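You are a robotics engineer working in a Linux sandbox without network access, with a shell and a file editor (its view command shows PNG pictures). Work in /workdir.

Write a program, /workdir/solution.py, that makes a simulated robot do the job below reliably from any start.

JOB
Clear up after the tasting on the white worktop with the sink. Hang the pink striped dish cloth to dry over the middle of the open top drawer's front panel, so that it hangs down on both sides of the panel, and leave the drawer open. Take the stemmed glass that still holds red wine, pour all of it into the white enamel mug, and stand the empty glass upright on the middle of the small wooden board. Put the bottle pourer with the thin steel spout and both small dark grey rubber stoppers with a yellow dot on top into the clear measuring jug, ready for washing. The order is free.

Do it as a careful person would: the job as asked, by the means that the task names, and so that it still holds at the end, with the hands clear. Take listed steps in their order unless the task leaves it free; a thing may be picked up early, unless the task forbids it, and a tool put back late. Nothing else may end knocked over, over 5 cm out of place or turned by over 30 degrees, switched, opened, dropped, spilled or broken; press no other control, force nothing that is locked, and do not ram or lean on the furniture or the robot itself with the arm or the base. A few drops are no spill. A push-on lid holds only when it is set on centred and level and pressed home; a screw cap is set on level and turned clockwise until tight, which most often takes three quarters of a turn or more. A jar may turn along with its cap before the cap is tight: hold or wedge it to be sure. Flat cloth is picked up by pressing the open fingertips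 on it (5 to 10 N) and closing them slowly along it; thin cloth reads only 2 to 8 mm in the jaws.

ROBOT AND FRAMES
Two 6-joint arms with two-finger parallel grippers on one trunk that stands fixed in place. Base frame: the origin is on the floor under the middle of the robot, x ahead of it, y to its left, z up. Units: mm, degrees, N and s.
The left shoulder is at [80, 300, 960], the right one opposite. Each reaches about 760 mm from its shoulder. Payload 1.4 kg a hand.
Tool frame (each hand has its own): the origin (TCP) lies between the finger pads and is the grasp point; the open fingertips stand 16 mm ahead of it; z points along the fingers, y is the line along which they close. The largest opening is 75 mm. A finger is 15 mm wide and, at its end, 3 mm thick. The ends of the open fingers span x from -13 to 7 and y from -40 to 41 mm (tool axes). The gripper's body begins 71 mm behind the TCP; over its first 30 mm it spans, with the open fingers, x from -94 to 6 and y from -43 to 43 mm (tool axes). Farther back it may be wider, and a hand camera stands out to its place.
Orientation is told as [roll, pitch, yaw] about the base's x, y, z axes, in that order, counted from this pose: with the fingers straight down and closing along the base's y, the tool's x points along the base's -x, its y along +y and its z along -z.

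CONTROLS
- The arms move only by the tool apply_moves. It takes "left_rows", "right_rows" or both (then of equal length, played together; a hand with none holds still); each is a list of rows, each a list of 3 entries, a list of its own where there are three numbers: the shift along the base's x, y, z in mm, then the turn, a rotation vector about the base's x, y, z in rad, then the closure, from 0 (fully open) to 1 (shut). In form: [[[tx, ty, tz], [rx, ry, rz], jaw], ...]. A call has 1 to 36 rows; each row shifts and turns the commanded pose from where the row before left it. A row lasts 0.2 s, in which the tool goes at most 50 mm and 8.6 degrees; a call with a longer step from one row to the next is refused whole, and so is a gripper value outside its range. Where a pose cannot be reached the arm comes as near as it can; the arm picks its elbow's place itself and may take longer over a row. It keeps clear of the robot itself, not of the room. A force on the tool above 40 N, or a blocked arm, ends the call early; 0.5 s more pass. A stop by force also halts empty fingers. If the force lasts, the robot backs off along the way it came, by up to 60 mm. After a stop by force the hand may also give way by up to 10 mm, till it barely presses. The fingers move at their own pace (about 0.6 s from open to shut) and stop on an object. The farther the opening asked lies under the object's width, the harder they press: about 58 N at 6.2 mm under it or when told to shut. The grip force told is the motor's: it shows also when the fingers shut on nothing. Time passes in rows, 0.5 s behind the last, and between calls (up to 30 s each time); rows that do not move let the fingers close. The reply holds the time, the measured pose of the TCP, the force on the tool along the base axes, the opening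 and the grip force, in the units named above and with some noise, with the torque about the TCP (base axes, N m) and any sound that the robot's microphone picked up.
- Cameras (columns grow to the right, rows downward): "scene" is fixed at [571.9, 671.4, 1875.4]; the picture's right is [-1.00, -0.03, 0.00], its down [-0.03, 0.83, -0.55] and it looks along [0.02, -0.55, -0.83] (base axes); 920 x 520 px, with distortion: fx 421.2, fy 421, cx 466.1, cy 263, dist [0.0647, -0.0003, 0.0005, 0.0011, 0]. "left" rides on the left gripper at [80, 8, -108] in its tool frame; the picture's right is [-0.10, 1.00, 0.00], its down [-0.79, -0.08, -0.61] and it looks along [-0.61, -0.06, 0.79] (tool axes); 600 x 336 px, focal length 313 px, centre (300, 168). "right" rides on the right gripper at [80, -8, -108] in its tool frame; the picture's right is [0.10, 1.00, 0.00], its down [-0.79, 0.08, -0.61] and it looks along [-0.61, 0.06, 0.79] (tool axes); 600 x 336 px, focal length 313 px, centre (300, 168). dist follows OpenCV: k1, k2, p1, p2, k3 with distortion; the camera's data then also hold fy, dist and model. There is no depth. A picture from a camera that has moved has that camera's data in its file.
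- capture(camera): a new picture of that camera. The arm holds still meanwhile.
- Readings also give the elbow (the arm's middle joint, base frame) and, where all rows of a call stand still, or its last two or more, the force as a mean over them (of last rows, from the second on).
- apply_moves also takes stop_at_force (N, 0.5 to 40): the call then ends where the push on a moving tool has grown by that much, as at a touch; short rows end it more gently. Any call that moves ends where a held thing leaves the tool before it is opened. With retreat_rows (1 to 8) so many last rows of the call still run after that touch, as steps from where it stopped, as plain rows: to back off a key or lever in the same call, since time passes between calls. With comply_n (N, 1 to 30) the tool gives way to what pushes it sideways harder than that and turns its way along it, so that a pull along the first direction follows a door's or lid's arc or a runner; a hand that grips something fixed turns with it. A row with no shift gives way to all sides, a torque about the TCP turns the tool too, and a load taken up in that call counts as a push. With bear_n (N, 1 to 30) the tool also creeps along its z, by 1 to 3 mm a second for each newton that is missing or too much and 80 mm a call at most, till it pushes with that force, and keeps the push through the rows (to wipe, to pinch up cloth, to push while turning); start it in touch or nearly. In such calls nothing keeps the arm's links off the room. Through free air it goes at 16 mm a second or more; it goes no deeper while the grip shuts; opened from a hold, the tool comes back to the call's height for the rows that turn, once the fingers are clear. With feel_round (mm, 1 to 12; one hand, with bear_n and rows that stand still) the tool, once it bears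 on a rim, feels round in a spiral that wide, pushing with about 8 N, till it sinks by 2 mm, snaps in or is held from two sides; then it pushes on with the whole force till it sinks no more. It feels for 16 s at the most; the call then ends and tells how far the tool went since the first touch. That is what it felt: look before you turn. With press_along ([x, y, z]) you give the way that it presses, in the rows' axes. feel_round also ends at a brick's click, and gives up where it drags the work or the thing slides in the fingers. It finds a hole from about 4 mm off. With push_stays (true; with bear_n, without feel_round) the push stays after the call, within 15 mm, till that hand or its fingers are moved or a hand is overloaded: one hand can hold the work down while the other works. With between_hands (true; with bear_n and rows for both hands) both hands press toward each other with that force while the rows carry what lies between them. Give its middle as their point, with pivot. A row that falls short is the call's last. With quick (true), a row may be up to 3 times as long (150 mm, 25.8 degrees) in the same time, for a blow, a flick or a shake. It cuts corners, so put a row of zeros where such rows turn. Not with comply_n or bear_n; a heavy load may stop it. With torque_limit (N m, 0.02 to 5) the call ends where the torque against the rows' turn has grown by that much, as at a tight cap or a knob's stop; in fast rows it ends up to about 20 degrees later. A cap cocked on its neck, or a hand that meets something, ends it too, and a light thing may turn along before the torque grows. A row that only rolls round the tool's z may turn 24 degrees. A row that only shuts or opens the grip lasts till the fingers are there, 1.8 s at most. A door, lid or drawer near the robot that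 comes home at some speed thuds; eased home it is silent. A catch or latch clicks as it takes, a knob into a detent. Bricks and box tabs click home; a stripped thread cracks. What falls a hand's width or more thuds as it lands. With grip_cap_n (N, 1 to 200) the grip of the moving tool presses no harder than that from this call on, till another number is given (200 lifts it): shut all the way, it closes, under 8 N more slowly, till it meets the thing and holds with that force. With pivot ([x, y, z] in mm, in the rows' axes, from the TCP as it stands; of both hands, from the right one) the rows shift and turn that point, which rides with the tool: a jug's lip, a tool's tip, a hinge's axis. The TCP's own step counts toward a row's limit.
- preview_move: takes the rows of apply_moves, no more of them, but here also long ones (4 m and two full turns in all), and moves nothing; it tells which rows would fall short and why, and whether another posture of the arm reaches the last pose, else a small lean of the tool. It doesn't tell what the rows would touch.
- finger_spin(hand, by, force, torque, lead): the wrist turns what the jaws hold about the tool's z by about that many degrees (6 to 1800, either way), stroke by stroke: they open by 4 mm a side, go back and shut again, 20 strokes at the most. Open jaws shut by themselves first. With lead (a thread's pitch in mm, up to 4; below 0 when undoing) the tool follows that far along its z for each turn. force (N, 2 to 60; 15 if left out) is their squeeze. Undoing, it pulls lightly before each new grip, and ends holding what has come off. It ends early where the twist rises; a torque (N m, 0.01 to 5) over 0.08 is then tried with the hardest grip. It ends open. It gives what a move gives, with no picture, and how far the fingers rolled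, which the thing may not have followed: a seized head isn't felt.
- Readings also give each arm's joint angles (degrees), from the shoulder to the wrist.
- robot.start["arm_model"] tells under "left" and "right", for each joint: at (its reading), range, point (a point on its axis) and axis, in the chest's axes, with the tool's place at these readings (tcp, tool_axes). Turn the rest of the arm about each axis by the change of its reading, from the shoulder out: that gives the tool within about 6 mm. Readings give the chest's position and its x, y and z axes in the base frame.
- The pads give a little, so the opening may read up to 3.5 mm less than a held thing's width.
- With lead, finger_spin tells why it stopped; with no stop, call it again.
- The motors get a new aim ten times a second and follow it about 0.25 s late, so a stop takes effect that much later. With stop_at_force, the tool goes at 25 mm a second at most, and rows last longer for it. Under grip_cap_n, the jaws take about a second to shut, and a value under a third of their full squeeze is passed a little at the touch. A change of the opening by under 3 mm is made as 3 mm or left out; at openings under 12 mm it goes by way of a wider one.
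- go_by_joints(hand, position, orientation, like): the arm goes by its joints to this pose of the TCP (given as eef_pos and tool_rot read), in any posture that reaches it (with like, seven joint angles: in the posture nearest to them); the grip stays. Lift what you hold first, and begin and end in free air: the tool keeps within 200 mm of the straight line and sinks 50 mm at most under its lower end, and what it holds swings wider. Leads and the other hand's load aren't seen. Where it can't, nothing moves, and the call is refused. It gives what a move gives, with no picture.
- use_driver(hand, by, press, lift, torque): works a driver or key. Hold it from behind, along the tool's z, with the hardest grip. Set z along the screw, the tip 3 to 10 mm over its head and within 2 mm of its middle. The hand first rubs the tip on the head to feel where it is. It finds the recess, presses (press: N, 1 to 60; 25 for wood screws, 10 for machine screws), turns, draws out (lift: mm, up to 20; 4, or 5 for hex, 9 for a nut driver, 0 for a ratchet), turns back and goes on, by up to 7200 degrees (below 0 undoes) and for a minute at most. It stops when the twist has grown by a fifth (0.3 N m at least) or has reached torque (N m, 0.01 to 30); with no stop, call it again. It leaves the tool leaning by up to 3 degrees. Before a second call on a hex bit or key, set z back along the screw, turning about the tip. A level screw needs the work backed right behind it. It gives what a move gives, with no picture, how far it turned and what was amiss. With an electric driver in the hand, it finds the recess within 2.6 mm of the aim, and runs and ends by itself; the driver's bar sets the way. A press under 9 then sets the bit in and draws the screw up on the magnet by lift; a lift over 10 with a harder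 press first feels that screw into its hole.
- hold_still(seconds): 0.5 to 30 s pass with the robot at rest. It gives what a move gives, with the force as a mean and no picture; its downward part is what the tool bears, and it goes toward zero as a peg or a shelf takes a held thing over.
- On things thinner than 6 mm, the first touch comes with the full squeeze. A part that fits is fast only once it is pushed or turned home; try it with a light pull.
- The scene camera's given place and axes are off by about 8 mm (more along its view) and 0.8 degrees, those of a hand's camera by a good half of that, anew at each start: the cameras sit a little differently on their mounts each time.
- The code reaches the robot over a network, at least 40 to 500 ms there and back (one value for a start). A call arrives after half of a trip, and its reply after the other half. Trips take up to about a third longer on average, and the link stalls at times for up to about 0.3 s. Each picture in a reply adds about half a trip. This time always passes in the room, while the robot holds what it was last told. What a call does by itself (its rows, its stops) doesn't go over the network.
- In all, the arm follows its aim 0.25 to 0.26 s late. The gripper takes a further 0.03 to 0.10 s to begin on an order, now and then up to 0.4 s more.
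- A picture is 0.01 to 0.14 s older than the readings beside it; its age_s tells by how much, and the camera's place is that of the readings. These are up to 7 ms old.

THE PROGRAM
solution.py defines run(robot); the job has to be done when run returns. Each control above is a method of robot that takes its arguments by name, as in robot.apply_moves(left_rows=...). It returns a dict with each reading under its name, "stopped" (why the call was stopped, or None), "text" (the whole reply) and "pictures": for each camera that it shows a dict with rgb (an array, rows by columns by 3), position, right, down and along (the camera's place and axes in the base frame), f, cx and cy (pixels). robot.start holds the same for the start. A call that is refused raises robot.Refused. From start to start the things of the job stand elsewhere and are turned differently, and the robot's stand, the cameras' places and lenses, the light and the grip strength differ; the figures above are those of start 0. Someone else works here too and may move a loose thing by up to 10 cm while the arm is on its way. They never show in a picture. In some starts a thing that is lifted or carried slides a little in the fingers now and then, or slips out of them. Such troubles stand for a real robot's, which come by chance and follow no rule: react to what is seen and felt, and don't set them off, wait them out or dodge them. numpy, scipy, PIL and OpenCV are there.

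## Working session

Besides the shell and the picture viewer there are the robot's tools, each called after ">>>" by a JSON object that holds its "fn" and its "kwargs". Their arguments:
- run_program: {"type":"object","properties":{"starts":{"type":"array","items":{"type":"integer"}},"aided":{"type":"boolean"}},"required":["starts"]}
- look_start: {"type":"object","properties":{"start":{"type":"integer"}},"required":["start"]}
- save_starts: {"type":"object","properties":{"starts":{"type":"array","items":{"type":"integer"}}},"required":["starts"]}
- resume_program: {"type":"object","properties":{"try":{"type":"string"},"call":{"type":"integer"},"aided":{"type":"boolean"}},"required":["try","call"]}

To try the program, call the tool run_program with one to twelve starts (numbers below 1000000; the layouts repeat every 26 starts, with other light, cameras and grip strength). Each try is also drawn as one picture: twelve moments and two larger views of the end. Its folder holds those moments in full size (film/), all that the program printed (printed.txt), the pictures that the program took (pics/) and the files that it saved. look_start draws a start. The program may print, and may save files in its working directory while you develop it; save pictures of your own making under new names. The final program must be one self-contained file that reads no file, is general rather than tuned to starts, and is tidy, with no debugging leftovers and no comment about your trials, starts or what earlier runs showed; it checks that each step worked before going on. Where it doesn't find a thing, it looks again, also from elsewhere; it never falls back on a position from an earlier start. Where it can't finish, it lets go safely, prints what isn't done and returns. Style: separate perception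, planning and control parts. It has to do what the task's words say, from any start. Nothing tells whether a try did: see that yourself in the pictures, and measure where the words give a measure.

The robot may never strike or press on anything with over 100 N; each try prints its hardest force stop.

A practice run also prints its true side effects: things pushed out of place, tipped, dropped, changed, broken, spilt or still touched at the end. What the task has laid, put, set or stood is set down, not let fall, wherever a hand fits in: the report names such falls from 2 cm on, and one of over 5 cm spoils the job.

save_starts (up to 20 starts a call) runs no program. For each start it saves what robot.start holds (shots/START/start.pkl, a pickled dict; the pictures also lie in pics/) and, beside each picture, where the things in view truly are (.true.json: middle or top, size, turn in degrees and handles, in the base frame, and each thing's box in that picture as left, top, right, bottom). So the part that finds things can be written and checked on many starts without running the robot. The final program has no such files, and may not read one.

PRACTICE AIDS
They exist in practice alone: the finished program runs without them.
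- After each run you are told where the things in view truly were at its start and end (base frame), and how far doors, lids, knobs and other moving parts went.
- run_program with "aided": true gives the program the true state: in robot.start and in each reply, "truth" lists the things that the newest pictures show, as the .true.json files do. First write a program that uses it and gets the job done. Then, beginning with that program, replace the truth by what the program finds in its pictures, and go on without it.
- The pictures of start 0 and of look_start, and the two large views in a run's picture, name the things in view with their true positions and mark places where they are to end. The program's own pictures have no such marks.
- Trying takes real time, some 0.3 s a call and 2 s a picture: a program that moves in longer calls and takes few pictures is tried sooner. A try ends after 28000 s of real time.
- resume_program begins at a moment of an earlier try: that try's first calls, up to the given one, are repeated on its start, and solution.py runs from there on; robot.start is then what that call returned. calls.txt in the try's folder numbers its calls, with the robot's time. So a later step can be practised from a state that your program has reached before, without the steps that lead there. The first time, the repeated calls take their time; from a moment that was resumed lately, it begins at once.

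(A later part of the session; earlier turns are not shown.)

>>> {"fn": "run_program", "kwargs": {"starts": [416,417,418,420,421,422,423,424], "aided": false}}

```text
start 416: the program ran to its end; ended at 367 s after 174 calls; force stops 0; side effects: none; picture: runs/036_start416/film.png
truly, at the start (base frame, mm): dish cloth middle [721.0, -199.0, 911.0], its own corners [[563.0, -354.0, 907.0], [865.0, -357.0, 911.0], [873.0, -53.0, 911.0], [571.0, -51.0, 910.0]], 100% lying open; used tasting glass middle [650.0, 200.0, 986.0], turned 0.0 degrees; enamel mug middle [785.0, 190.0, 950.0], turned 0.0 degrees; wooden box lid middle [717.0, 27.0, 915.0], turned 168.0 degrees; vacuum stopper middle [610.0, 280.0, 927.0], turned 0.0 degrees; measuring jug middle [626.0, 475.0, 984.0], turned 90.0 degrees; vacuum stopper middle [610.0, 340.0, 927.0], turned 0.0 degrees; bottle pourer middle [687.0, 310.0, 948.0], turned 0.0 degrees; top drawer middle [674.0, -209.0, 787.0], slid to 150.0 (shut 0.0, open 475.0); opened wine bottle middle [355.0, -665.0, 1030.0], turned 180.0 degrees; opened wine bottle middle [245.0, -665.0, 1030.0], turned 180.0 degrees
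truly, at the end (base frame, mm): dish cloth middle [463.0, -209.0, 820.0], its own corners [[427.0, -347.0, 727.0], [532.0, -305.0, 768.0], [529.0, -145.0, 768.0], [435.0, -168.0, 767.0]], 28% lying open; used tasting glass middle [715.0, 27.0, 996.0], turned -13.0 degrees; enamel mug middle [785.0, 190.0, 950.0], turned 0.0 degrees; wooden box lid middle [717.0, 27.0, 915.0], turned 168.0 degrees; vacuum stopper middle [607.0, 477.0, 935.0], turned -50.0 degrees; measuring jug middle [626.0, 474.0, 984.0], turned 90.0 degrees; vacuum stopper middle [634.0, 488.0, 935.0], turned -4.0 degrees; bottle pourer middle [642.0, 464.0, 935.0], turned 136.0 degrees; opened wine bottle middle [355.0, -665.0, 1030.0], turned 180.0 degrees; opened wine bottle middle [245.0, -665.0, 1030.0], turned 180.0 degrees; top drawer middle [674.0, -209.0, 787.0], slid to 150.0 (shut 0.0, open 475.0)
truly, parts that move: top drawer slides from 0 (shut) to 475 (open) mm: 150 at the start, 150 to 150 on the way, 150 at the end; kettle switch turns from 0 (shut) to 14 (open) degrees: 0 at the start, 0 to 0 on the way, 0 at the end; second drawer slides from 0 (shut) to 475 (open) mm: 0 at the start, 0 to 0 on the way, 0 at the end; spray bottle trigger turns from 0 (shut) to 20 (open) degrees: -0 at the start, -0 to -0 on the way, -0 at the end; tap spout turns from 0 (shut) to 60 (open) degrees: 0 at the start, 0 to 0 on the way, 0 at the end
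The job is done.

start 417: the program ran to its end; ended at 388 s after 169 calls; force stops 0; side effects: none; picture: runs/036_start417/film.png
truly, at the start (base frame, mm): dish cloth middle [721.0, -199.0, 911.0], its own corners [[563.0, -354.0, 907.0], [865.0, -357.0, 911.0], [873.0, -53.0, 911.0], [571.0, -51.0, 910.0]], 100% lying open; used tasting glass middle [650.0, 200.0, 986.0], turned 0.0 degrees; enamel mug middle [785.0, 190.0, 950.0], turned 0.0 degrees; wooden box lid middle [649.0, 60.0, 915.0], turned 176.0 degrees; vacuum stopper middle [610.0, 280.0, 927.0], turned 0.0 degrees; measuring jug middle [626.0, 475.0, 984.0], turned 90.0 degrees; vacuum stopper middle [610.0, 340.0, 927.0], turned 0.0 degrees; bottle pourer middle [687.0, 310.0, 948.0], turned 0.0 degrees; top drawer middle [674.0, -209.0, 787.0], slid to 150.0 (shut 0.0, open 475.0); opened wine bottle middle [355.0, -665.0, 1030.0], turned 180.0 degrees; opened wine bottle middle [245.0, -665.0, 1030.0], turned 180.0 degrees
truly, at the end (base frame, mm): dish cloth middle [462.0, -214.0, 819.0], its own corners [[428.0, -344.0, 717.0], [518.0, -320.0, 769.0], [531.0, -159.0, 768.0], [433.0, -166.0, 766.0]], 28% lying open; used tasting glass middle [644.0, 62.0, 996.0], turned -13.0 degrees; enamel mug middle [785.0, 190.0, 950.0], turned 0.0 degrees; wooden box lid middle [649.0, 60.0, 915.0], turned 176.0 degrees; vacuum stopper middle [651.0, 449.0, 932.0], turned 87.0 degrees; measuring jug middle [626.0, 475.0, 984.0], turned 90.0 degrees; vacuum stopper middle [617.0, 440.0, 931.0], turned 2.0 degrees; bottle pourer middle [628.0, 469.0, 951.0], turned 34.0 degrees; opened wine bottle middle [355.0, -665.0, 1030.0], turned 180.0 degrees; opened wine bottle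 middle [245.0, -665.0, 1030.0], turned 180.0 degrees; top drawer middle [674.0, -209.0, 787.0], slid to 150.0 (shut 0.0, open 475.0)
truly, parts that move: top drawer slides from 0 (shut) to 475 (open) mm: 150 at the start, 150 to 150 on the way, 150 at the end; kettle switch turns from 0 (shut) to 14 (open) degrees: 0 at the start, 0 to 0 on the way, 0 at the end; second drawer slides from 0 (shut) to 475 (open) mm: 0 at the start, 0 to 0 on the way, 0 at the end; spray bottle trigger turns from 0 (shut) to 20 (open) degrees: -0 at the start, -0 to -0 on the way, -0 at the end; tap spout turns from 0 (shut) to 60 (open) degrees: 0 at the start, 0 to 0 on the way, 0 at the end
The job is done.

start 418: the program ran to its end; ended at 458 s after 197 calls; force stops 0; side effects: none; picture: runs/036_start418/film.png
truly, at the start (base frame, mm): dish cloth middle [721.0, -199.0, 911.0], its own corners [[563.0, -354.0, 907.0], [865.0, -357.0, 911.0], [873.0, -53.0, 911.0], [571.0, -51.0, 910.0]], 100% lying open; used tasting glass middle [650.0, 200.0, 986.0], turned 0.0 degrees; enamel mug middle [785.0, 190.0, 950.0], turned 0.0 degrees; wooden box lid middle [713.0, 52.0, 915.0], turned 180.0 degrees; vacuum stopper middle [610.0, 280.0, 927.0], turned 0.0 degrees; measuring jug middle [626.0, 475.0, 984.0], turned 90.0 degrees; vacuum stopper middle [610.0, 340.0, 927.0], turned 0.0 degrees; bottle pourer middle [687.0, 310.0, 948.0], turned 0.0 degrees; top drawer middle [674.0, -209.0, 787.0], slid to 150.0 (shut 0.0, open 475.0); opened wine bottle middle [355.0, -665.0, 1030.0], turned 180.0 degrees; opened wine bottle middle [245.0, -665.0, 1030.0], turned 180.0 degrees
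truly, at the end (base frame, mm): dish cloth middle [464.0, -223.0, 819.0], its own corners [[435.0, -260.0, 734.0], [498.0, -321.0, 768.0], [550.0, -163.0, 768.0], [421.0, -91.0, 752.0]], 27% lying open; used tasting glass middle [709.0, 50.0, 996.0], turned -19.0 degrees; enamel mug middle [785.0, 190.0, 950.0], turned 0.0 degrees; wooden box lid middle [713.0, 52.0, 915.0], turned 180.0 degrees; vacuum stopper middle [651.0, 447.0, 936.0], turned 90.0 degrees; measuring jug middle [626.0, 475.0, 984.0], turned 90.0 degrees; vacuum stopper middle [632.0, 486.0, 934.0], turned 68.0 degrees; bottle pourer middle [614.0, 441.0, 940.0], turned -11.0 degrees; opened wine bottle middle [355.0, -665.0, 1030.0], turned 180.0 degrees; opened wine bottle middle [245.0, -665.0, 1030.0], turned 180.0 degrees; top drawer middle [674.0, -209.0, 787.0], slid to 150.0 (shut 0.0, open 475.0)
truly, parts that move: top drawer slides from 0 (shut) to 475 (open) mm: 150 at the start, 150 to 150 on the way, 150 at the end; kettle switch turns from 0 (shut) to 14 (open) degrees: 0 at the start, 0 to 0 on the way, 0 at the end; spray bottle trigger turns from 0 (shut) to 20 (open) degrees: -0 at the start, -0 to -0 on the way, -0 at the end; tap spout turns from 0 (shut) to 60 (open) degrees: 0 at the start, 0 to 0 on the way, 0 at the end; tap lever turns from 0 (shut) to 40 (open) degrees: 0 at the start, 0 to 0 on the way, 0 at the end
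Trouble: the stopper is no longer where it was found.
The job is done.

start 420: the program ran to its end; ended at 451 s after 190 calls; force stops 0; side effects: none; picture: runs/036_start420/film.png
truly, at the start (base frame, mm): dish cloth middle [721.0, -199.0, 911.0], its own corners [[563.0, -354.0, 907.0], [865.0, -357.0, 911.0], [873.0, -53.0, 911.0], [571.0, -51.0, 910.0]], 100% lying open; used tasting glass middle [650.0, 200.0, 986.0], turned 0.0 degrees; enamel mug middle [785.0, 190.0, 950.0], turned 0.0 degrees; wooden box lid middle [675.0, 41.0, 915.0], turned 0.0 degrees; vacuum stopper middle [610.0, 280.0, 927.0], turned 0.0 degrees; measuring jug middle [626.0, 475.0, 984.0], turned 90.0 degrees; vacuum stopper middle [610.0, 340.0, 927.0], turned 0.0 degrees; bottle pourer middle [687.0, 310.0, 948.0], turned 0.0 degrees; top drawer middle [674.0, -209.0, 787.0], slid to 150.0 (shut 0.0, open 475.0); opened wine bottle middle [355.0, -665.0, 1030.0], turned 180.0 degrees; opened wine bottle middle [245.0, -665.0, 1030.0], turned 180.0 degrees
truly, at the end (base frame, mm): dish cloth middle [458.0, -214.0, 818.0], its own corners [[421.0, -335.0, 708.0], [512.0, -331.0, 778.0], [523.0, -114.0, 768.0], [401.0, -94.0, 778.0]], 32% lying open; used tasting glass middle [673.0, 41.0, 996.0], turned -13.0 degrees; enamel mug middle [785.0, 190.0, 950.0], turned 0.0 degrees; wooden box lid middle [675.0, 41.0, 915.0], turned 0.0 degrees; vacuum stopper middle [649.0, 468.0, 932.0], turned 51.0 degrees; measuring jug middle [626.0, 475.0, 984.0], turned 90.0 degrees; vacuum stopper middle [623.0, 487.0, 932.0], turned 33.0 degrees; bottle pourer middle [623.0, 451.0, 934.0], turned -92.0 degrees; opened wine bottle middle [355.0, -665.0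, 1030.0], turned 180.0 degrees; opened wine bottle middle [245.0, -665.0, 1030.0], turned 180.0 degrees; top drawer middle [674.0, -209.0, 787.0], slid to 150.0 (shut 0.0, open 475.0)
truly, parts that move: top drawer slides from 0 (shut) to 475 (open) mm: 150 at the start, 150 to 150 on the way, 150 at the end; kettle switch turns from 0 (shut) to 14 (open) degrees: 0 at the start, 0 to 0 on the way, 0 at the end; spray bottle trigger turns from 0 (shut) to 20 (open) degrees: -0 at the start, -0 to -0 on the way, -0 at the end; tap spout turns from 0 (shut) to 60 (open) degrees: 0 at the start, 0 to 0 on the way, 0 at the end
Trouble: the stopper is no longer where it was found.
The job is done.

start 421: the program ran to its end; ended at 373 s after 165 calls; force stops 0; side effects: none; picture: runs/036_start421/film.png
truly, at the start (base frame, mm): dish cloth middle [721.0, -199.0, 911.0], its own corners [[563.0, -354.0, 907.0], [865.0, -357.0, 911.0], [873.0, -53.0, 911.0], [571.0, -51.0, 910.0]], 100% lying open; used tasting glass middle [650.0, 200.0, 986.0], turned 0.0 degrees; enamel mug middle [785.0, 190.0, 950.0], turned 0.0 degrees; wooden box lid middle [653.0, 54.0, 915.0], turned 169.0 degrees; vacuum stopper middle [610.0, 280.0, 927.0], turned 0.0 degrees; measuring jug middle [626.0, 475.0, 984.0], turned 90.0 degrees; vacuum stopper middle [610.0, 340.0, 927.0], turned 0.0 degrees; bottle pourer middle [687.0, 310.0, 948.0], turned 0.0 degrees; top drawer middle [674.0, -209.0, 787.0], slid to 150.0 (shut 0.0, open 475.0); opened wine bottle middle [355.0, -665.0, 1030.0], turned 180.0 degrees; opened wine bottle middle [245.0, -665.0, 1030.0], turned 180.0 degrees
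truly, at the end (base frame, mm): dish cloth middle [462.0, -211.0, 820.0], its own corners [[427.0, -256.0, 736.0], [513.0, -315.0, 768.0], [538.0, -108.0, 768.0], [428.0, -195.0, 767.0]], 29% lying open; used tasting glass middle [655.0, 56.0, 996.0], turned -13.0 degrees; enamel mug middle [785.0, 190.0, 950.0], turned 0.0 degrees; wooden box lid middle [653.0, 54.0, 915.0], turned 169.0 degrees; vacuum stopper middle [628.0, 485.0, 931.0], turned -84.0 degrees; measuring jug middle [626.0, 474.0, 984.0], turned 90.0 degrees; vacuum stopper middle [598.0, 470.0, 933.0], turned -165.0 degrees; bottle pourer middle [629.0, 443.0, 934.0], turned -62.0 degrees; opened wine bottle middle [355.0, -665.0, 1030.0], turned 180.0 degrees; opened wine bottle middle [245.0, -665.0, 1030.0], turned 180.0 degrees; top drawer middle [674.0, -209.0, 787.0], slid to 150.0 (shut 0.0, open 475.0)
truly, parts that move: top drawer slides from 0 (shut) to 475 (open) mm: 150 at the start, 150 to 150 on the way, 150 at the end; kettle switch turns from 0 (shut) to 14 (open) degrees: 0 at the start, 0 to 0 on the way, 0 at the end; second drawer slides from 0 (shut) to 475 (open) mm: 0 at the start, 0 to 0 on the way, 0 at the end; spray bottle trigger turns from 0 (shut) to 20 (open) degrees: -0 at the start, -0 to -0 on the way, -0 at the end; tap spout turns from 0 (shut) to 60 (open) degrees: 0 at the start, 0 to 0 on the way, 0 at the end
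The job is done.

start 422: the program ran to its end; ended at 387 s after 177 calls; force stops 0; side effects: none; picture: runs/036_start422/film.png
truly, at the start (base frame, mm): dish cloth middle [721.0, -249.0, 911.0], its own corners [[563.0, -404.0, 907.0], [865.0, -407.0, 911.0], [873.0, -103.0, 911.0], [571.0, -101.0, 910.0]], 100% lying open; used tasting glass middle [650.0, 150.0, 986.0], turned 0.0 degrees; enamel mug middle [785.0, 140.0, 950.0], turned 0.0 degrees; wooden box lid middle [691.0, -4.0, 915.0], turned -142.0 degrees; vacuum stopper middle [610.0, 230.0, 927.0], turned 0.0 degrees; measuring jug middle [626.0, 425.0, 984.0], turned 90.0 degrees; vacuum stopper middle [610.0, 290.0, 927.0], turned 0.0 degrees; bottle pourer middle [687.0, 260.0, 948.0], turned 0.0 degrees; top drawer middle [674.0, -259.0, 787.0], slid to 150.0 (shut 0.0, open 475.0); opened wine bottle middle [355.0, -715.0, 1030.0], turned 180.0 degrees
truly, at the end (base frame, mm): dish cloth middle [462.0, -264.0, 818.0], its own corners [[426.0, -389.0, 718.0], [515.0, -367.0, 768.0], [532.0, -214.0, 768.0], [424.0, -138.0, 755.0]], 27% lying open; used tasting glass middle [693.0, -4.0, 996.0], turned -15.0 degrees; enamel mug middle [785.0, 140.0, 950.0], turned 0.0 degrees; wooden box lid middle [691.0, -4.0, 915.0], turned -142.0 degrees; vacuum stopper middle [644.0, 396.0, 932.0], turned 74.0 degrees; measuring jug middle [626.0, 425.0, 984.0], turned 90.0 degrees; vacuum stopper middle [611.0, 390.0, 931.0], turned 31.0 degrees; bottle pourer middle [623.0, 432.0, 951.0], turned -95.0 degrees; top drawer middle [674.0, -259.0, 787.0], slid to 150.0 (shut 0.0, open 475.0); opened wine bottle middle [355.0, -715.0, 1030.0], turned 180.0 degrees;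 opened wine bottle middle [245.0, -715.0, 1030.0], turned 180.0 degrees
truly, parts that move: top drawer slides from 0 (shut) to 475 (open) mm: 150 at the start, 150 to 150 on the way, 150 at the end; kettle switch turns from 0 (shut) to 14 (open) degrees: 0 at the start, 0 to 0 on the way, 0 at the end; spray bottle trigger turns from 0 (shut) to 20 (open) degrees: -0 at the start, -0 to -0 on the way, -0 at the end; tap spout turns from 0 (shut) to 60 (open) degrees: 0 at the start, 0 to 0 on the way, 0 at the end
The job is done.

start 423: the program ran to its end; ended at 442 s after 195 calls; force stops 0; side effects: none; picture: runs/036_start423/film.png
truly, at the start (base frame, mm): dish cloth middle [721.0, -199.0, 911.0], its own corners [[563.0, -354.0, 907.0], [865.0, -357.0, 911.0], [873.0, -53.0, 911.0], [571.0, -51.0, 910.0]], 100% lying open; used tasting glass middle [650.0, 200.0, 986.0], turned 0.0 degrees; enamel mug middle [785.0, 190.0, 950.0], turned 0.0 degrees; wooden box lid middle [704.0, 34.0, 915.0], turned -20.0 degrees; vacuum stopper middle [610.0, 280.0, 927.0], turned 0.0 degrees; measuring jug middle [626.0, 475.0, 984.0], turned 90.0 degrees; vacuum stopper middle [610.0, 340.0, 927.0], turned 0.0 degrees; bottle pourer middle [687.0, 310.0, 948.0], turned 0.0 degrees; top drawer middle [674.0, -209.0, 787.0], slid to 150.0 (shut 0.0, open 475.0); opened wine bottle middle [355.0, -665.0, 1030.0], turned 180.0 degrees; opened wine bottle middle [245.0, -665.0, 1030.0], turned 180.0 degrees
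truly, at the end (base frame, mm): dish cloth middle [465.0, -219.0, 821.0], its own corners [[417.0, -352.0, 745.0], [539.0, -275.0, 768.0], [557.0, -178.0, 768.0], [422.0, -86.0, 759.0]], 28% lying open; used tasting glass middle [707.0, 35.0, 996.0], turned -13.0 degrees; enamel mug middle [785.0, 190.0, 950.0], turned 0.0 degrees; wooden box lid middle [704.0, 34.0, 915.0], turned -20.0 degrees; vacuum stopper middle [652.0, 463.0, 932.0], turned 95.0 degrees; measuring jug middle [626.0, 475.0, 984.0], turned 90.0 degrees; vacuum stopper middle [614.0, 434.0, 941.0], turned -35.0 degrees; bottle pourer middle [607.0, 445.0, 929.0], turned -163.0 degrees; opened wine bottle middle [355.0, -665.0, 1030.0], turned 180.0 degrees; opened wine bottle middle [245.0, -665.0, 1030.0], turned 180.0 degrees; top drawer middle [674.0, -209.0, 787.0], slid to 150.0 (shut 0.0, open 475.0)
truly, parts that move: top drawer slides from 0 (shut) to 475 (open) mm: 150 at the start, 150 to 150 on the way, 150 at the end; kettle switch turns from 0 (shut) to 14 (open) degrees: 0 at the start, 0 to 0 on the way, 0 at the end; spray bottle trigger turns from 0 (shut) to 20 (open) degrees: -0 at the start, -0 to -0 on the way, -0 at the end; tap spout turns from 0 (shut) to 60 (open) degrees: 0 at the start, 0 to 0 on the way, 0 at the end
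Trouble: the stopper is no longer where it was found.
The job is done.

start 424: the program ran to its end; ended at 409 s after 171 calls; force stops 0; side effects: none; picture: runs/036_start424/film.png
truly, at the start (base frame, mm): dish cloth middle [721.0, -199.0, 911.0], its own corners [[563.0, -354.0, 907.0], [865.0, -357.0, 911.0], [873.0, -53.0, 911.0], [571.0, -51.0, 910.0]], 100% lying open; used tasting glass middle [650.0, 200.0, 986.0], turned 0.0 degrees; enamel mug middle [785.0, 190.0, 950.0], turned 0.0 degrees; wooden box lid middle [682.0, 42.0, 915.0], turned 90.0 degrees; vacuum stopper middle [610.0, 280.0, 927.0], turned 0.0 degrees; measuring jug middle [626.0, 475.0, 984.0], turned 90.0 degrees; vacuum stopper middle [610.0, 340.0, 927.0], turned 0.0 degrees; bottle pourer middle [687.0, 310.0, 948.0], turned 0.0 degrees; top drawer middle [674.0, -209.0, 787.0], slid to 150.0 (shut 0.0, open 475.0); opened wine bottle middle [355.0, -665.0, 1030.0], turned 180.0 degrees; opened wine bottle middle [245.0, -665.0, 1030.0], turned 180.0 degrees
truly, at the end (base frame, mm): dish cloth middle [463.0, -211.0, 820.0], its own corners [[428.0, -345.0, 728.0], [530.0, -299.0, 768.0], [531.0, -169.0, 768.0], [434.0, -141.0, 765.0]], 28% lying open; used tasting glass middle [681.0, 46.0, 996.0], turned -13.0 degrees; enamel mug middle [785.0, 190.0, 950.0], turned 0.0 degrees; wooden box lid middle [682.0, 42.0, 915.0], turned 90.0 degrees; vacuum stopper middle [656.0, 455.0, 932.0], turned 79.0 degrees; measuring jug middle [625.0, 475.0, 984.0], turned 90.0 degrees; vacuum stopper middle [612.0, 477.0, 932.0], turned 5.0 degrees; bottle pourer middle [618.0, 439.0, 934.0], turned -109.0 degrees; opened wine bottle middle [355.0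, -665.0, 1030.0], turned 180.0 degrees; opened wine bottle middle [245.0, -665.0, 1030.0], turned 180.0 degrees; top drawer middle [674.0, -209.0, 787.0], slid to 150.0 (shut 0.0, open 475.0)
truly, parts that move: top drawer slides from 0 (shut) to 475 (open) mm: 150 at the start, 150 to 150 on the way, 150 at the end; kettle switch turns from 0 (shut) to 14 (open) degrees: 0 at the start, 0 to 0 on the way, 0 at the end; second drawer slides from 0 (shut) to 475 (open) mm: 0 at the start, 0 to 0 on the way, 0 at the end; spray bottle trigger turns from 0 (shut) to 20 (open) degrees: -0 at the start, -0 to -0 on the way, -0 at the end; tap spout turns from 0 (shut) to 60 (open) degrees: 0 at the start, 0 to 0 on the way, 0 at the end
The job is done.
```

```bash
cd /workdir && cmp solution.py runs/036_start424/solution.py && echo same && ls runs/036_start416/film | head -30 && python3 - <<'E'
import cv2
print(cv2.imread('runs/036_start416/film.png').shape)
E
```

```text
same
00_0s.png
01_19s.png
02_61s.png
03_80s.png
04_101s.png
05_122s.png
06_156s.png
07_189s.png
08_224s.png
09_264s.png
10_331s.png
11_367s.png
(1000, 1280, 3)
```

View /workdir/runs/036_start418/film.png

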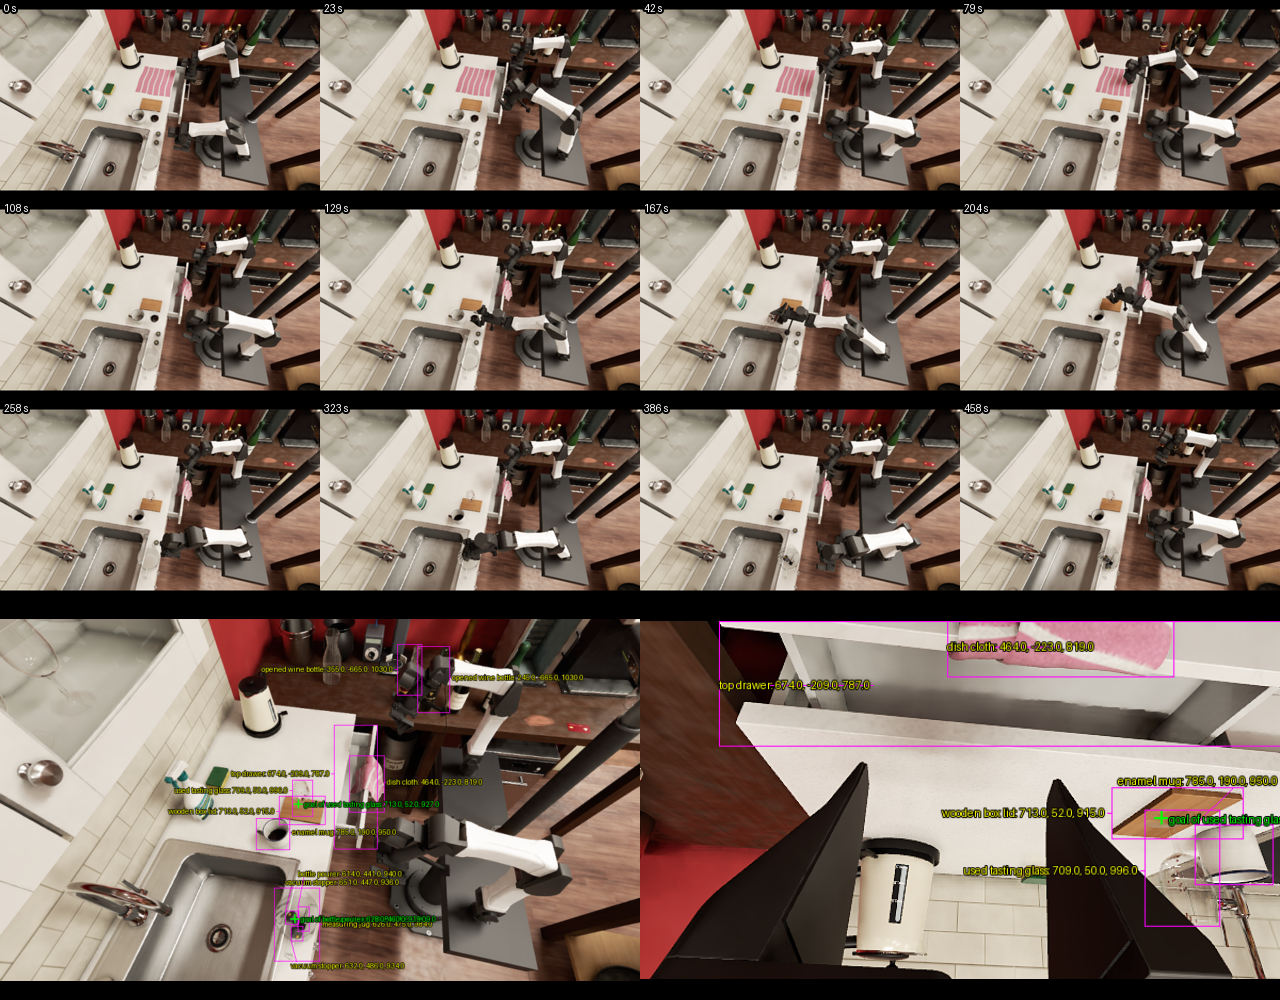

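>>> {"fn": "run_program", "kwargs": {"starts": [427,436,437,438,440,441,425,419,439], "aided": false}}

```text
start 427: the program ran to its end; ended at 418 s after 169 calls; force stops 0; side effects: none; picture: runs/037_start427/film.png
truly, at the start (base frame, mm): dish cloth middle [721.0, -249.0, 911.0], its own corners [[563.0, -404.0, 907.0], [865.0, -407.0, 911.0], [873.0, -103.0, 911.0], [571.0, -101.0, 910.0]], 100% lying open; used tasting glass middle [650.0, 150.0, 986.0], turned 0.0 degrees; enamel mug middle [785.0, 140.0, 950.0], turned 0.0 degrees; wooden box lid middle [663.0, -12.0, 915.0], turned -26.0 degrees; vacuum stopper middle [610.0, 230.0, 927.0], turned 0.0 degrees; measuring jug middle [626.0, 425.0, 984.0], turned 90.0 degrees; vacuum stopper middle [610.0, 290.0, 927.0], turned 0.0 degrees; bottle pourer middle [687.0, 260.0, 948.0], turned 0.0 degrees; top drawer middle [674.0, -259.0, 787.0], slid to 150.0 (shut 0.0, open 475.0); opened wine bottle middle [355.0, -715.0, 1030.0], turned 180.0 degrees
truly, at the end (base frame, mm): dish cloth middle [464.0, -258.0, 821.0], its own corners [[428.0, -395.0, 729.0], [535.0, -346.0, 768.0], [526.0, -203.0, 768.0], [422.0, -132.0, 768.0]], 28% lying open; used tasting glass middle [664.0, -12.0, 996.0], turned -13.0 degrees; enamel mug middle [785.0, 140.0, 950.0], turned 0.0 degrees; wooden box lid middle [663.0, -12.0, 915.0], turned -26.0 degrees; vacuum stopper middle [646.0, 415.0, 932.0], turned 89.0 degrees; measuring jug middle [626.0, 425.0, 984.0], turned 90.0 degrees; vacuum stopper middle [599.0, 415.0, 953.0], turned 11.0 degrees; bottle pourer middle [608.0, 410.0, 932.0], turned -144.0 degrees; top drawer middle [674.0, -259.0, 787.0], slid to 150.0 (shut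 0.0, open 475.0); opened wine bottle middle [355.0, -715.0, 1030.0], turned 180.0 degrees
truly, parts that move: top drawer slides from 0 (shut) to 475 (open) mm: 150 at the start, 150 to 150 on the way, 150 at the end; kettle switch turns from 0 (shut) to 14 (open) degrees: 0 at the start, 0 to 0 on the way, 0 at the end; second drawer slides from 0 (shut) to 475 (open) mm: 0 at the start, 0 to 0 on the way, 0 at the end; spray bottle trigger turns from 0 (shut) to 20 (open) degrees: -0 at the start, -0 to -0 on the way, -0 at the end; tap spout turns from 0 (shut) to 60 (open) degrees: 0 at the start, 0 to 0 on the way, 0 at the end
The job is done.

start 436: the program ran to its end; ended at 378 s after 181 calls; force stops 0; side effects: none; picture: runs/037_start436/film.png
truly, at the start (base frame, mm): dish cloth middle [721.0, -199.0, 911.0], its own corners [[563.0, -354.0, 907.0], [865.0, -357.0, 911.0], [873.0, -53.0, 911.0], [571.0, -51.0, 910.0]], 100% lying open; used tasting glass middle [650.0, 200.0, 986.0], turned 0.0 degrees; enamel mug middle [785.0, 190.0, 950.0], turned 0.0 degrees; wooden box lid middle [728.0, 38.0, 915.0], turned -179.0 degrees; vacuum stopper middle [610.0, 280.0, 927.0], turned 0.0 degrees; measuring jug middle [626.0, 475.0, 984.0], turned 90.0 degrees; vacuum stopper middle [610.0, 340.0, 927.0], turned 0.0 degrees; bottle pourer middle [687.0, 310.0, 948.0], turned 0.0 degrees; top drawer middle [674.0, -209.0, 787.0], slid to 150.0 (shut 0.0, open 475.0); opened wine bottle middle [355.0, -665.0, 1030.0], turned 180.0 degrees; opened wine bottle middle [245.0, -665.0, 1030.0], turned 180.0 degrees
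truly, at the end (base frame, mm): dish cloth middle [461.0, -212.0, 818.0], its own corners [[423.0, -327.0, 715.0], [512.0, -333.0, 773.0], [537.0, -107.0, 768.0], [427.0, -168.0, 755.0]], 33% lying open; used tasting glass middle [721.0, 39.0, 996.0], turned -12.0 degrees; enamel mug middle [785.0, 190.0, 950.0], turned 0.0 degrees; wooden box lid middle [728.0, 38.0, 915.0], turned -179.0 degrees; vacuum stopper middle [654.0, 468.0, 932.0], turned -12.0 degrees; measuring jug middle [626.0, 475.0, 984.0], turned 90.0 degrees; vacuum stopper middle [615.0, 434.0, 931.0], turned -55.0 degrees; bottle pourer middle [610.0, 478.0, 933.0], turned 137.0 degrees; opened wine bottle middle [355.0, -665.0, 1030.0], turned 180.0 degrees; opened wine bottle middle [245.0, -665.0, 1030.0], turned 180.0 degrees; top drawer middle [674.0, -209.0, 787.0], slid to 150.0 (shut 0.0, open 475.0)
truly, parts that move: top drawer slides from 0 (shut) to 475 (open) mm: 150 at the start, 150 to 150 on the way, 150 at the end; kettle switch turns from 0 (shut) to 14 (open) degrees: 0 at the start, 0 to 0 on the way, 0 at the end; second drawer slides from 0 (shut) to 475 (open) mm: 0 at the start, 0 to 0 on the way, 0 at the end; spray bottle trigger turns from 0 (shut) to 20 (open) degrees: -0 at the start, -0 to -0 on the way, -0 at the end; tap spout turns from 0 (shut) to 60 (open) degrees: 0 at the start, 0 to 0 on the way, 0 at the end
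The job is done.

start 437: the program ran to its end; ended at 430 s after 190 calls; force stops 0; side effects: none; picture: runs/037_start437/film.png
truly, at the start (base frame, mm): dish cloth middle [721.0, -249.0, 911.0], its own corners [[563.0, -404.0, 907.0], [865.0, -407.0, 911.0], [873.0, -103.0, 911.0], [571.0, -101.0, 910.0]], 100% lying open; used tasting glass middle [650.0, 150.0, 986.0], turned 0.0 degrees; enamel mug middle [785.0, 140.0, 950.0], turned 0.0 degrees; wooden box lid middle [663.0, -25.0, 915.0], turned -10.0 degrees; vacuum stopper middle [610.0, 230.0, 927.0], turned 0.0 degrees; measuring jug middle [626.0, 425.0, 984.0], turned 90.0 degrees; vacuum stopper middle [610.0, 290.0, 927.0], turned 0.0 degrees; bottle pourer middle [687.0, 260.0, 948.0], turned 0.0 degrees; top drawer middle [674.0, -259.0, 787.0], slid to 150.0 (shut 0.0, open 475.0); opened wine bottle middle [355.0, -715.0, 1030.0], turned 180.0 degrees
truly, at the end (base frame, mm): dish cloth middle [460.0, -260.0, 820.0], its own corners [[420.0, -386.0, 720.0], [511.0, -354.0, 768.0], [530.0, -206.0, 768.0], [440.0, -206.0, 755.0]], 27% lying open; used tasting glass middle [662.0, -26.0, 996.0], turned -14.0 degrees; enamel mug middle [785.0, 140.0, 950.0], turned 0.0 degrees; wooden box lid middle [663.0, -25.0, 915.0], turned -10.0 degrees; vacuum stopper middle [650.0, 411.0, 932.0], turned 88.0 degrees; measuring jug middle [626.0, 425.0, 984.0], turned 90.0 degrees; vacuum stopper middle [618.0, 384.0, 931.0], turned -93.0 degrees; bottle pourer middle [600.0, 411.0, 950.0], turned -9.0 degrees; top drawer middle [674.0, -259.0, 787.0], slid to 150.0 (shut 0.0, open 475.0); opened wine bottle middle [355.0, -715.0, 1030.0], turned 180.0 degrees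; opened wine bottle middle [245.0, -715.0, 1030.0], turned 180.0 degrees
truly, parts that move: top drawer slides from 0 (shut) to 475 (open) mm: 150 at the start, 150 to 150 on the way, 150 at the end; kettle switch turns from 0 (shut) to 14 (open) degrees: 0 at the start, 0 to 0 on the way, 0 at the end; spray bottle trigger turns from 0 (shut) to 20 (open) degrees: -0 at the start, -0 to -0 on the way, -0 at the end; tap spout turns from 0 (shut) to 60 (open) degrees: 0 at the start, 0 to 0 on the way, 0 at the end
Trouble: the stopper is no longer where it was found.
The job is done.

start 438: the program ran to its end; ended at 421 s after 176 calls; force stops 0; side effects: none; picture: runs/037_start438/film.png
truly, at the start (base frame, mm): dish cloth middle [721.0, -199.0, 911.0], its own corners [[563.0, -354.0, 907.0], [865.0, -357.0, 911.0], [873.0, -53.0, 911.0], [571.0, -51.0, 910.0]], 100% lying open; used tasting glass middle [650.0, 200.0, 986.0], turned 0.0 degrees; enamel mug middle [785.0, 190.0, 950.0], turned 0.0 degrees; wooden box lid middle [658.0, 42.0, 915.0], turned 91.0 degrees; vacuum stopper middle [610.0, 280.0, 927.0], turned 0.0 degrees; measuring jug middle [626.0, 475.0, 984.0], turned 90.0 degrees; vacuum stopper middle [610.0, 340.0, 927.0], turned 0.0 degrees; bottle pourer middle [687.0, 310.0, 948.0], turned 0.0 degrees; top drawer middle [674.0, -209.0, 787.0], slid to 150.0 (shut 0.0, open 475.0); opened wine bottle middle [355.0, -665.0, 1030.0], turned 180.0 degrees; opened wine bottle middle [245.0, -665.0, 1030.0], turned 180.0 degrees
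truly, at the end (base frame, mm): dish cloth middle [461.0, -211.0, 819.0], its own corners [[417.0, -347.0, 731.0], [531.0, -293.0, 768.0], [526.0, -118.0, 768.0], [393.0, -104.0, 780.0]], 28% lying open; used tasting glass middle [659.0, 44.0, 996.0], turned -18.0 degrees; enamel mug middle [785.0, 190.0, 950.0], turned 0.0 degrees; wooden box lid middle [658.0, 42.0, 915.0], turned 91.0 degrees; vacuum stopper middle [653.0, 466.0, 932.0], turned 117.0 degrees; measuring jug middle [626.0, 475.0, 984.0], turned 90.0 degrees; vacuum stopper middle [601.0, 468.0, 930.0], turned -2.0 degrees; bottle pourer middle [624.0, 438.0, 934.0], turned -97.0 degrees; opened wine bottle middle [355.0, -665.0, 1030.0], turned 180.0 degrees; opened wine bottle middle [245.0, -665.0, 1030.0], turned 180.0 degrees; top drawer middle [674.0, -209.0, 787.0], slid to 150.0 (shut 0.0, open 475.0)
truly, parts that move: top drawer slides from 0 (shut) to 475 (open) mm: 150 at the start, 150 to 150 on the way, 150 at the end; kettle switch turns from 0 (shut) to 14 (open) degrees: 0 at the start, 0 to 0 on the way, 0 at the end; second drawer slides from 0 (shut) to 475 (open) mm: 0 at the start, 0 to 0 on the way, 0 at the end; spray bottle trigger turns from 0 (shut) to 20 (open) degrees: -0 at the start, -0 to -0 on the way, -0 at the end; tap spout turns from 0 (shut) to 60 (open) degrees: 0 at the start, 0 to 0 on the way, 0 at the end
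The job is done.

start 440: the program ran to its end; ended at 401 s after 167 calls; force stops 0; side effects: none; picture: runs/037_start440/film.png
truly, at the start (base frame, mm): dish cloth middle [721.0, -199.0, 911.0], its own corners [[563.0, -354.0, 907.0], [865.0, -357.0, 911.0], [873.0, -53.0, 911.0], [571.0, -51.0, 910.0]], 100% lying open; used tasting glass middle [650.0, 200.0, 986.0], turned 0.0 degrees; enamel mug middle [785.0, 190.0, 950.0], turned 0.0 degrees; wooden box lid middle [688.0, 25.0, 915.0], turned -2.0 degrees; vacuum stopper middle [610.0, 280.0, 927.0], turned 0.0 degrees; measuring jug middle [626.0, 475.0, 984.0], turned 90.0 degrees; vacuum stopper middle [610.0, 340.0, 927.0], turned 0.0 degrees; bottle pourer middle [687.0, 310.0, 948.0], turned 0.0 degrees; top drawer middle [674.0, -209.0, 787.0], slid to 150.0 (shut 0.0, open 475.0); opened wine bottle middle [355.0, -665.0, 1030.0], turned 180.0 degrees; opened wine bottle middle [245.0, -665.0, 1030.0], turned 180.0 degrees
truly, at the end (base frame, mm): dish cloth middle [462.0, -215.0, 820.0], its own corners [[420.0, -344.0, 718.0], [518.0, -308.0, 770.0], [527.0, -177.0, 768.0], [430.0, -165.0, 769.0]], 27% lying open; used tasting glass middle [690.0, 25.0, 996.0], turned -14.0 degrees; enamel mug middle [785.0, 190.0, 950.0], turned 0.0 degrees; wooden box lid middle [688.0, 25.0, 915.0], turned -2.0 degrees; vacuum stopper middle [649.0, 466.0, 932.0], turned -13.0 degrees; measuring jug middle [626.0, 474.0, 984.0], turned 90.0 degrees; vacuum stopper middle [604.0, 451.0, 930.0], turned -64.0 degrees; bottle pourer middle [612.0, 480.0, 933.0], turned 119.0 degrees; opened wine bottle middle [355.0, -665.0, 1030.0], turned 180.0 degrees; opened wine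 bottle middle [245.0, -665.0, 1030.0], turned 180.0 degrees; top drawer middle [674.0, -209.0, 787.0], slid to 150.0 (shut 0.0, open 475.0)
truly, parts that move: top drawer slides from 0 (shut) to 475 (open) mm: 150 at the start, 150 to 150 on the way, 150 at the end; kettle switch turns from 0 (shut) to 14 (open) degrees: 0 at the start, 0 to 0 on the way, 0 at the end; second drawer slides from 0 (shut) to 475 (open) mm: 0 at the start, 0 to 0 on the way, 0 at the end; spray bottle trigger turns from 0 (shut) to 20 (open) degrees: -0 at the start, -0 to -0 on the way, -0 at the end; tap spout turns from 0 (shut) to 60 (open) degrees: 0 at the start, 0 to 0 on the way, 0 at the end
The job is done.

start 441: the program ran to its end; ended at 409 s after 170 calls; force stops 0; side effects: none; picture: runs/037_start441/film.png
truly, at the start (base frame, mm): dish cloth middle [721.0, -199.0, 911.0], its own corners [[563.0, -354.0, 907.0], [865.0, -357.0, 911.0], [873.0, -53.0, 911.0], [571.0, -51.0, 910.0]], 100% lying open; used tasting glass middle [650.0, 200.0, 986.0], turned 0.0 degrees; enamel mug middle [785.0, 190.0, 950.0], turned 0.0 degrees; wooden box lid middle [697.0, 21.0, 915.0], turned -14.0 degrees; vacuum stopper middle [610.0, 280.0, 927.0], turned 0.0 degrees; measuring jug middle [626.0, 475.0, 984.0], turned 90.0 degrees; vacuum stopper middle [610.0, 340.0, 927.0], turned 0.0 degrees; bottle pourer middle [687.0, 310.0, 948.0], turned 0.0 degrees; top drawer middle [674.0, -209.0, 787.0], slid to 150.0 (shut 0.0, open 475.0); opened wine bottle middle [355.0, -665.0, 1030.0], turned 180.0 degrees; opened wine bottle middle [245.0, -665.0, 1030.0], turned 180.0 degrees
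truly, at the end (base frame, mm): dish cloth middle [460.0, -213.0, 821.0], its own corners [[448.0, -280.0, 725.0], [523.0, -308.0, 779.0], [524.0, -180.0, 768.0], [437.0, -160.0, 763.0]], 26% lying open; used tasting glass middle [696.0, 19.0, 996.0], turned -14.0 degrees; enamel mug middle [785.0, 190.0, 950.0], turned 0.0 degrees; wooden box lid middle [697.0, 21.0, 915.0], turned -14.0 degrees; vacuum stopper middle [656.0, 462.0, 932.0], turned 77.0 degrees; measuring jug middle [626.0, 475.0, 984.0], turned 90.0 degrees; vacuum stopper middle [632.0, 482.0, 934.0], turned -24.0 degrees; bottle pourer middle [610.0, 458.0, 950.0], turned -5.0 degrees; opened wine bottle middle [355.0, -665.0, 1030.0], turned 180.0 degrees; opened wine bottle middle [245.0, -665.0, 1030.0], turned 180.0 degrees; top drawer middle [674.0, -209.0, 787.0], slid to 150.0 (shut 0.0, open 475.0)
truly, parts that move: top drawer slides from 0 (shut) to 475 (open) mm: 150 at the start, 150 to 150 on the way, 150 at the end; kettle switch turns from 0 (shut) to 14 (open) degrees: 0 at the start, 0 to 0 on the way, 0 at the end; second drawer slides from 0 (shut) to 475 (open) mm: 0 at the start, 0 to 0 on the way, 0 at the end; spray bottle trigger turns from 0 (shut) to 20 (open) degrees: -0 at the start, -0 to -0 on the way, -0 at the end; tap spout turns from 0 (shut) to 60 (open) degrees: 0 at the start, 0 to 0 on the way, 0 at the end
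The job is done.

start 425: the program ran to its end; ended at 385 s after 183 calls; force stops 0; side effects: none; picture: runs/037_start425/film.png
truly, at the start (base frame, mm): dish cloth middle [721.0, -199.0, 911.0], its own corners [[563.0, -354.0, 907.0], [865.0, -357.0, 911.0], [873.0, -53.0, 911.0], [571.0, -51.0, 910.0]], 100% lying open; used tasting glass middle [650.0, 200.0, 986.0], turned 0.0 degrees; enamel mug middle [785.0, 190.0, 950.0], turned 0.0 degrees; wooden box lid middle [641.0, 44.0, 915.0], turned -78.0 degrees; vacuum stopper middle [610.0, 280.0, 927.0], turned 0.0 degrees; measuring jug middle [626.0, 475.0, 984.0], turned 90.0 degrees; vacuum stopper middle [610.0, 340.0, 927.0], turned 0.0 degrees; bottle pourer middle [687.0, 310.0, 948.0], turned 0.0 degrees; top drawer middle [674.0, -209.0, 787.0], slid to 150.0 (shut 0.0, open 475.0); opened wine bottle middle [355.0, -665.0, 1030.0], turned 180.0 degrees; opened wine bottle middle [245.0, -665.0, 1030.0], turned 180.0 degrees
truly, at the end (base frame, mm): dish cloth middle [459.0, -214.0, 817.0], its own corners [[426.0, -322.0, 709.0], [504.0, -321.0, 777.0], [517.0, -111.0, 768.0], [429.0, -181.0, 749.0]], 29% lying open; used tasting glass middle [641.0, 44.0, 996.0], turned -14.0 degrees; enamel mug middle [785.0, 190.0, 950.0], turned 0.0 degrees; wooden box lid middle [641.0, 44.0, 915.0], turned -78.0 degrees; vacuum stopper middle [636.0, 434.0, 936.0], turned 79.0 degrees; measuring jug middle [626.0, 475.0, 984.0], turned 90.0 degrees; vacuum stopper middle [652.0, 471.0, 936.0], turned -33.0 degrees; bottle pourer middle [601.0, 469.0, 946.0], turned -105.0 degrees; opened wine bottle middle [355.0, -665.0, 1030.0], turned 180.0 degrees; opened wine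 bottle middle [245.0, -665.0, 1030.0], turned 180.0 degrees; top drawer middle [674.0, -209.0, 787.0], slid to 150.0 (shut 0.0, open 475.0)
truly, parts that move: top drawer slides from 0 (shut) to 475 (open) mm: 150 at the start, 150 to 150 on the way, 150 at the end; kettle switch turns from 0 (shut) to 14 (open) degrees: 0 at the start, 0 to 0 on the way, 0 at the end; spray bottle trigger turns from 0 (shut) to 20 (open) degrees: -0 at the start, -0 to -0 on the way, -0 at the end; tap spout turns from 0 (shut) to 60 (open) degrees: 0 at the start, 0 to 0 on the way, 0 at the end
Trouble: the jug is no longer where it was found.
The job is done.

start 419: the program ran to its end; ended at 422 s after 180 calls; force stops 0; side effects: none; picture: runs/037_start419/film.png
truly, at the start (base frame, mm): dish cloth middle [721.0, -199.0, 911.0], its own corners [[563.0, -354.0, 907.0], [865.0, -357.0, 911.0], [873.0, -53.0, 911.0], [571.0, -51.0, 910.0]], 100% lying open; used tasting glass middle [650.0, 200.0, 986.0], turned 0.0 degrees; enamel mug middle [785.0, 190.0, 950.0], turned 0.0 degrees; wooden box lid middle [705.0, 46.0, 915.0], turned 80.0 degrees; vacuum stopper middle [610.0, 280.0, 927.0], turned 0.0 degrees; measuring jug middle [626.0, 475.0, 984.0], turned 90.0 degrees; vacuum stopper middle [610.0, 340.0, 927.0], turned 0.0 degrees; bottle pourer middle [687.0, 310.0, 948.0], turned 0.0 degrees; top drawer middle [674.0, -209.0, 787.0], slid to 150.0 (shut 0.0, open 475.0); opened wine bottle middle [355.0, -665.0, 1030.0], turned 180.0 degrees; opened wine bottle middle [245.0, -665.0, 1030.0], turned 180.0 degrees
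truly, at the end (base frame, mm): dish cloth middle [463.0, -216.0, 819.0], its own corners [[429.0, -342.0, 716.0], [517.0, -322.0, 769.0], [549.0, -127.0, 768.0], [426.0, -101.0, 810.0]], 30% lying open; used tasting glass middle [706.0, 45.0, 996.0], turned -13.0 degrees; enamel mug middle [785.0, 190.0, 950.0], turned 0.0 degrees; wooden box lid middle [705.0, 46.0, 915.0], turned 80.0 degrees; vacuum stopper middle [655.0, 466.0, 932.0], turned 108.0 degrees; measuring jug middle [626.0, 475.0, 984.0], turned 90.0 degrees; vacuum stopper middle [603.0, 472.0, 930.0], turned -118.0 degrees; bottle pourer middle [630.0, 440.0, 951.0], turned 46.0 degrees; opened wine bottle middle [355.0, -665.0, 1030.0], turned 180.0 degrees; opened wine bottle middle [245.0, -665.0, 1030.0], turned 180.0 degrees; top drawer middle [674.0, -209.0, 787.0], slid to 150.0 (shut 0.0, open 475.0)
truly, parts that move: top drawer slides from 0 (shut) to 475 (open) mm: 150 at the start, 150 to 150 on the way, 150 at the end; kettle switch turns from 0 (shut) to 14 (open) degrees: 0 at the start, 0 to 0 on the way, 0 at the end; spray bottle trigger turns from 0 (shut) to 20 (open) degrees: -0 at the start, -0 to -0 on the way, -0 at the end; tap spout turns from 0 (shut) to 60 (open) degrees: 0 at the start, 0 to 0 on the way, 0 at the end; tap lever turns from 0 (shut) to 40 (open) degrees: 0 at the start, 0 to 0 on the way, 0 at the end
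The job is done.

start 439: the program ran to its end; ended at 392 s after 173 calls; force stops 0; side effects: none; picture: runs/037_start439/film.png
truly, at the start (base frame, mm): dish cloth middle [721.0, -199.0, 911.0], its own corners [[563.0, -354.0, 907.0], [865.0, -357.0, 911.0], [873.0, -53.0, 911.0], [571.0, -51.0, 910.0]], 100% lying open; used tasting glass middle [650.0, 200.0, 986.0], turned 0.0 degrees; enamel mug middle [785.0, 190.0, 950.0], turned 0.0 degrees; wooden box lid middle [636.0, 53.0, 915.0], turned -74.0 degrees; vacuum stopper middle [610.0, 280.0, 927.0], turned 0.0 degrees; measuring jug middle [626.0, 475.0, 984.0], turned 90.0 degrees; vacuum stopper middle [610.0, 340.0, 927.0], turned 0.0 degrees; bottle pourer middle [687.0, 310.0, 948.0], turned 0.0 degrees; top drawer middle [674.0, -209.0, 787.0], slid to 150.0 (shut 0.0, open 475.0); opened wine bottle middle [355.0, -665.0, 1030.0], turned 180.0 degrees; opened wine bottle middle [245.0, -665.0, 1030.0], turned 180.0 degrees
truly, at the end (base frame, mm): dish cloth middle [465.0, -214.0, 821.0], its own corners [[424.0, -347.0, 727.0], [535.0, -308.0, 768.0], [523.0, -163.0, 768.0], [429.0, -161.0, 780.0]], 29% lying open; used tasting glass middle [638.0, 51.0, 996.0], turned -15.0 degrees; enamel mug middle [785.0, 190.0, 950.0], turned 0.0 degrees; wooden box lid middle [636.0, 53.0, 915.0], turned -74.0 degrees; vacuum stopper middle [634.0, 463.0, 933.0], turned 3.0 degrees; measuring jug middle [626.0, 475.0, 984.0], turned 90.0 degrees; vacuum stopper middle [607.0, 479.0, 933.0], turned 152.0 degrees; bottle pourer middle [595.0, 445.0, 950.0], turned -14.0 degrees; opened wine bottle middle [355.0, -665.0, 1030.0], turned 180.0 degrees; opened wine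 bottle middle [245.0, -665.0, 1030.0], turned 180.0 degrees; top drawer middle [674.0, -209.0, 787.0], slid to 150.0 (shut 0.0, open 475.0)
truly, parts that move: top drawer slides from 0 (shut) to 475 (open) mm: 150 at the start, 150 to 150 on the way, 150 at the end; kettle switch turns from 0 (shut) to 14 (open) degrees: 0 at the start, 0 to 0 on the way, 0 at the end; second drawer slides from 0 (shut) to 475 (open) mm: 0 at the start, 0 to 0 on the way, 0 at the end; spray bottle trigger turns from 0 (shut) to 20 (open) degrees: -0 at the start, -0 to -0 on the way, -0 at the end; tap spout turns from 0 (shut) to 60 (open) degrees: 0 at the start, 0 to 0 on the way, 0 at the end; tap lever turns from 0 (shut) to 40 (open) degrees: 0 at the start, 0 to 0 on the way, 0 at the end
The job is done.
```

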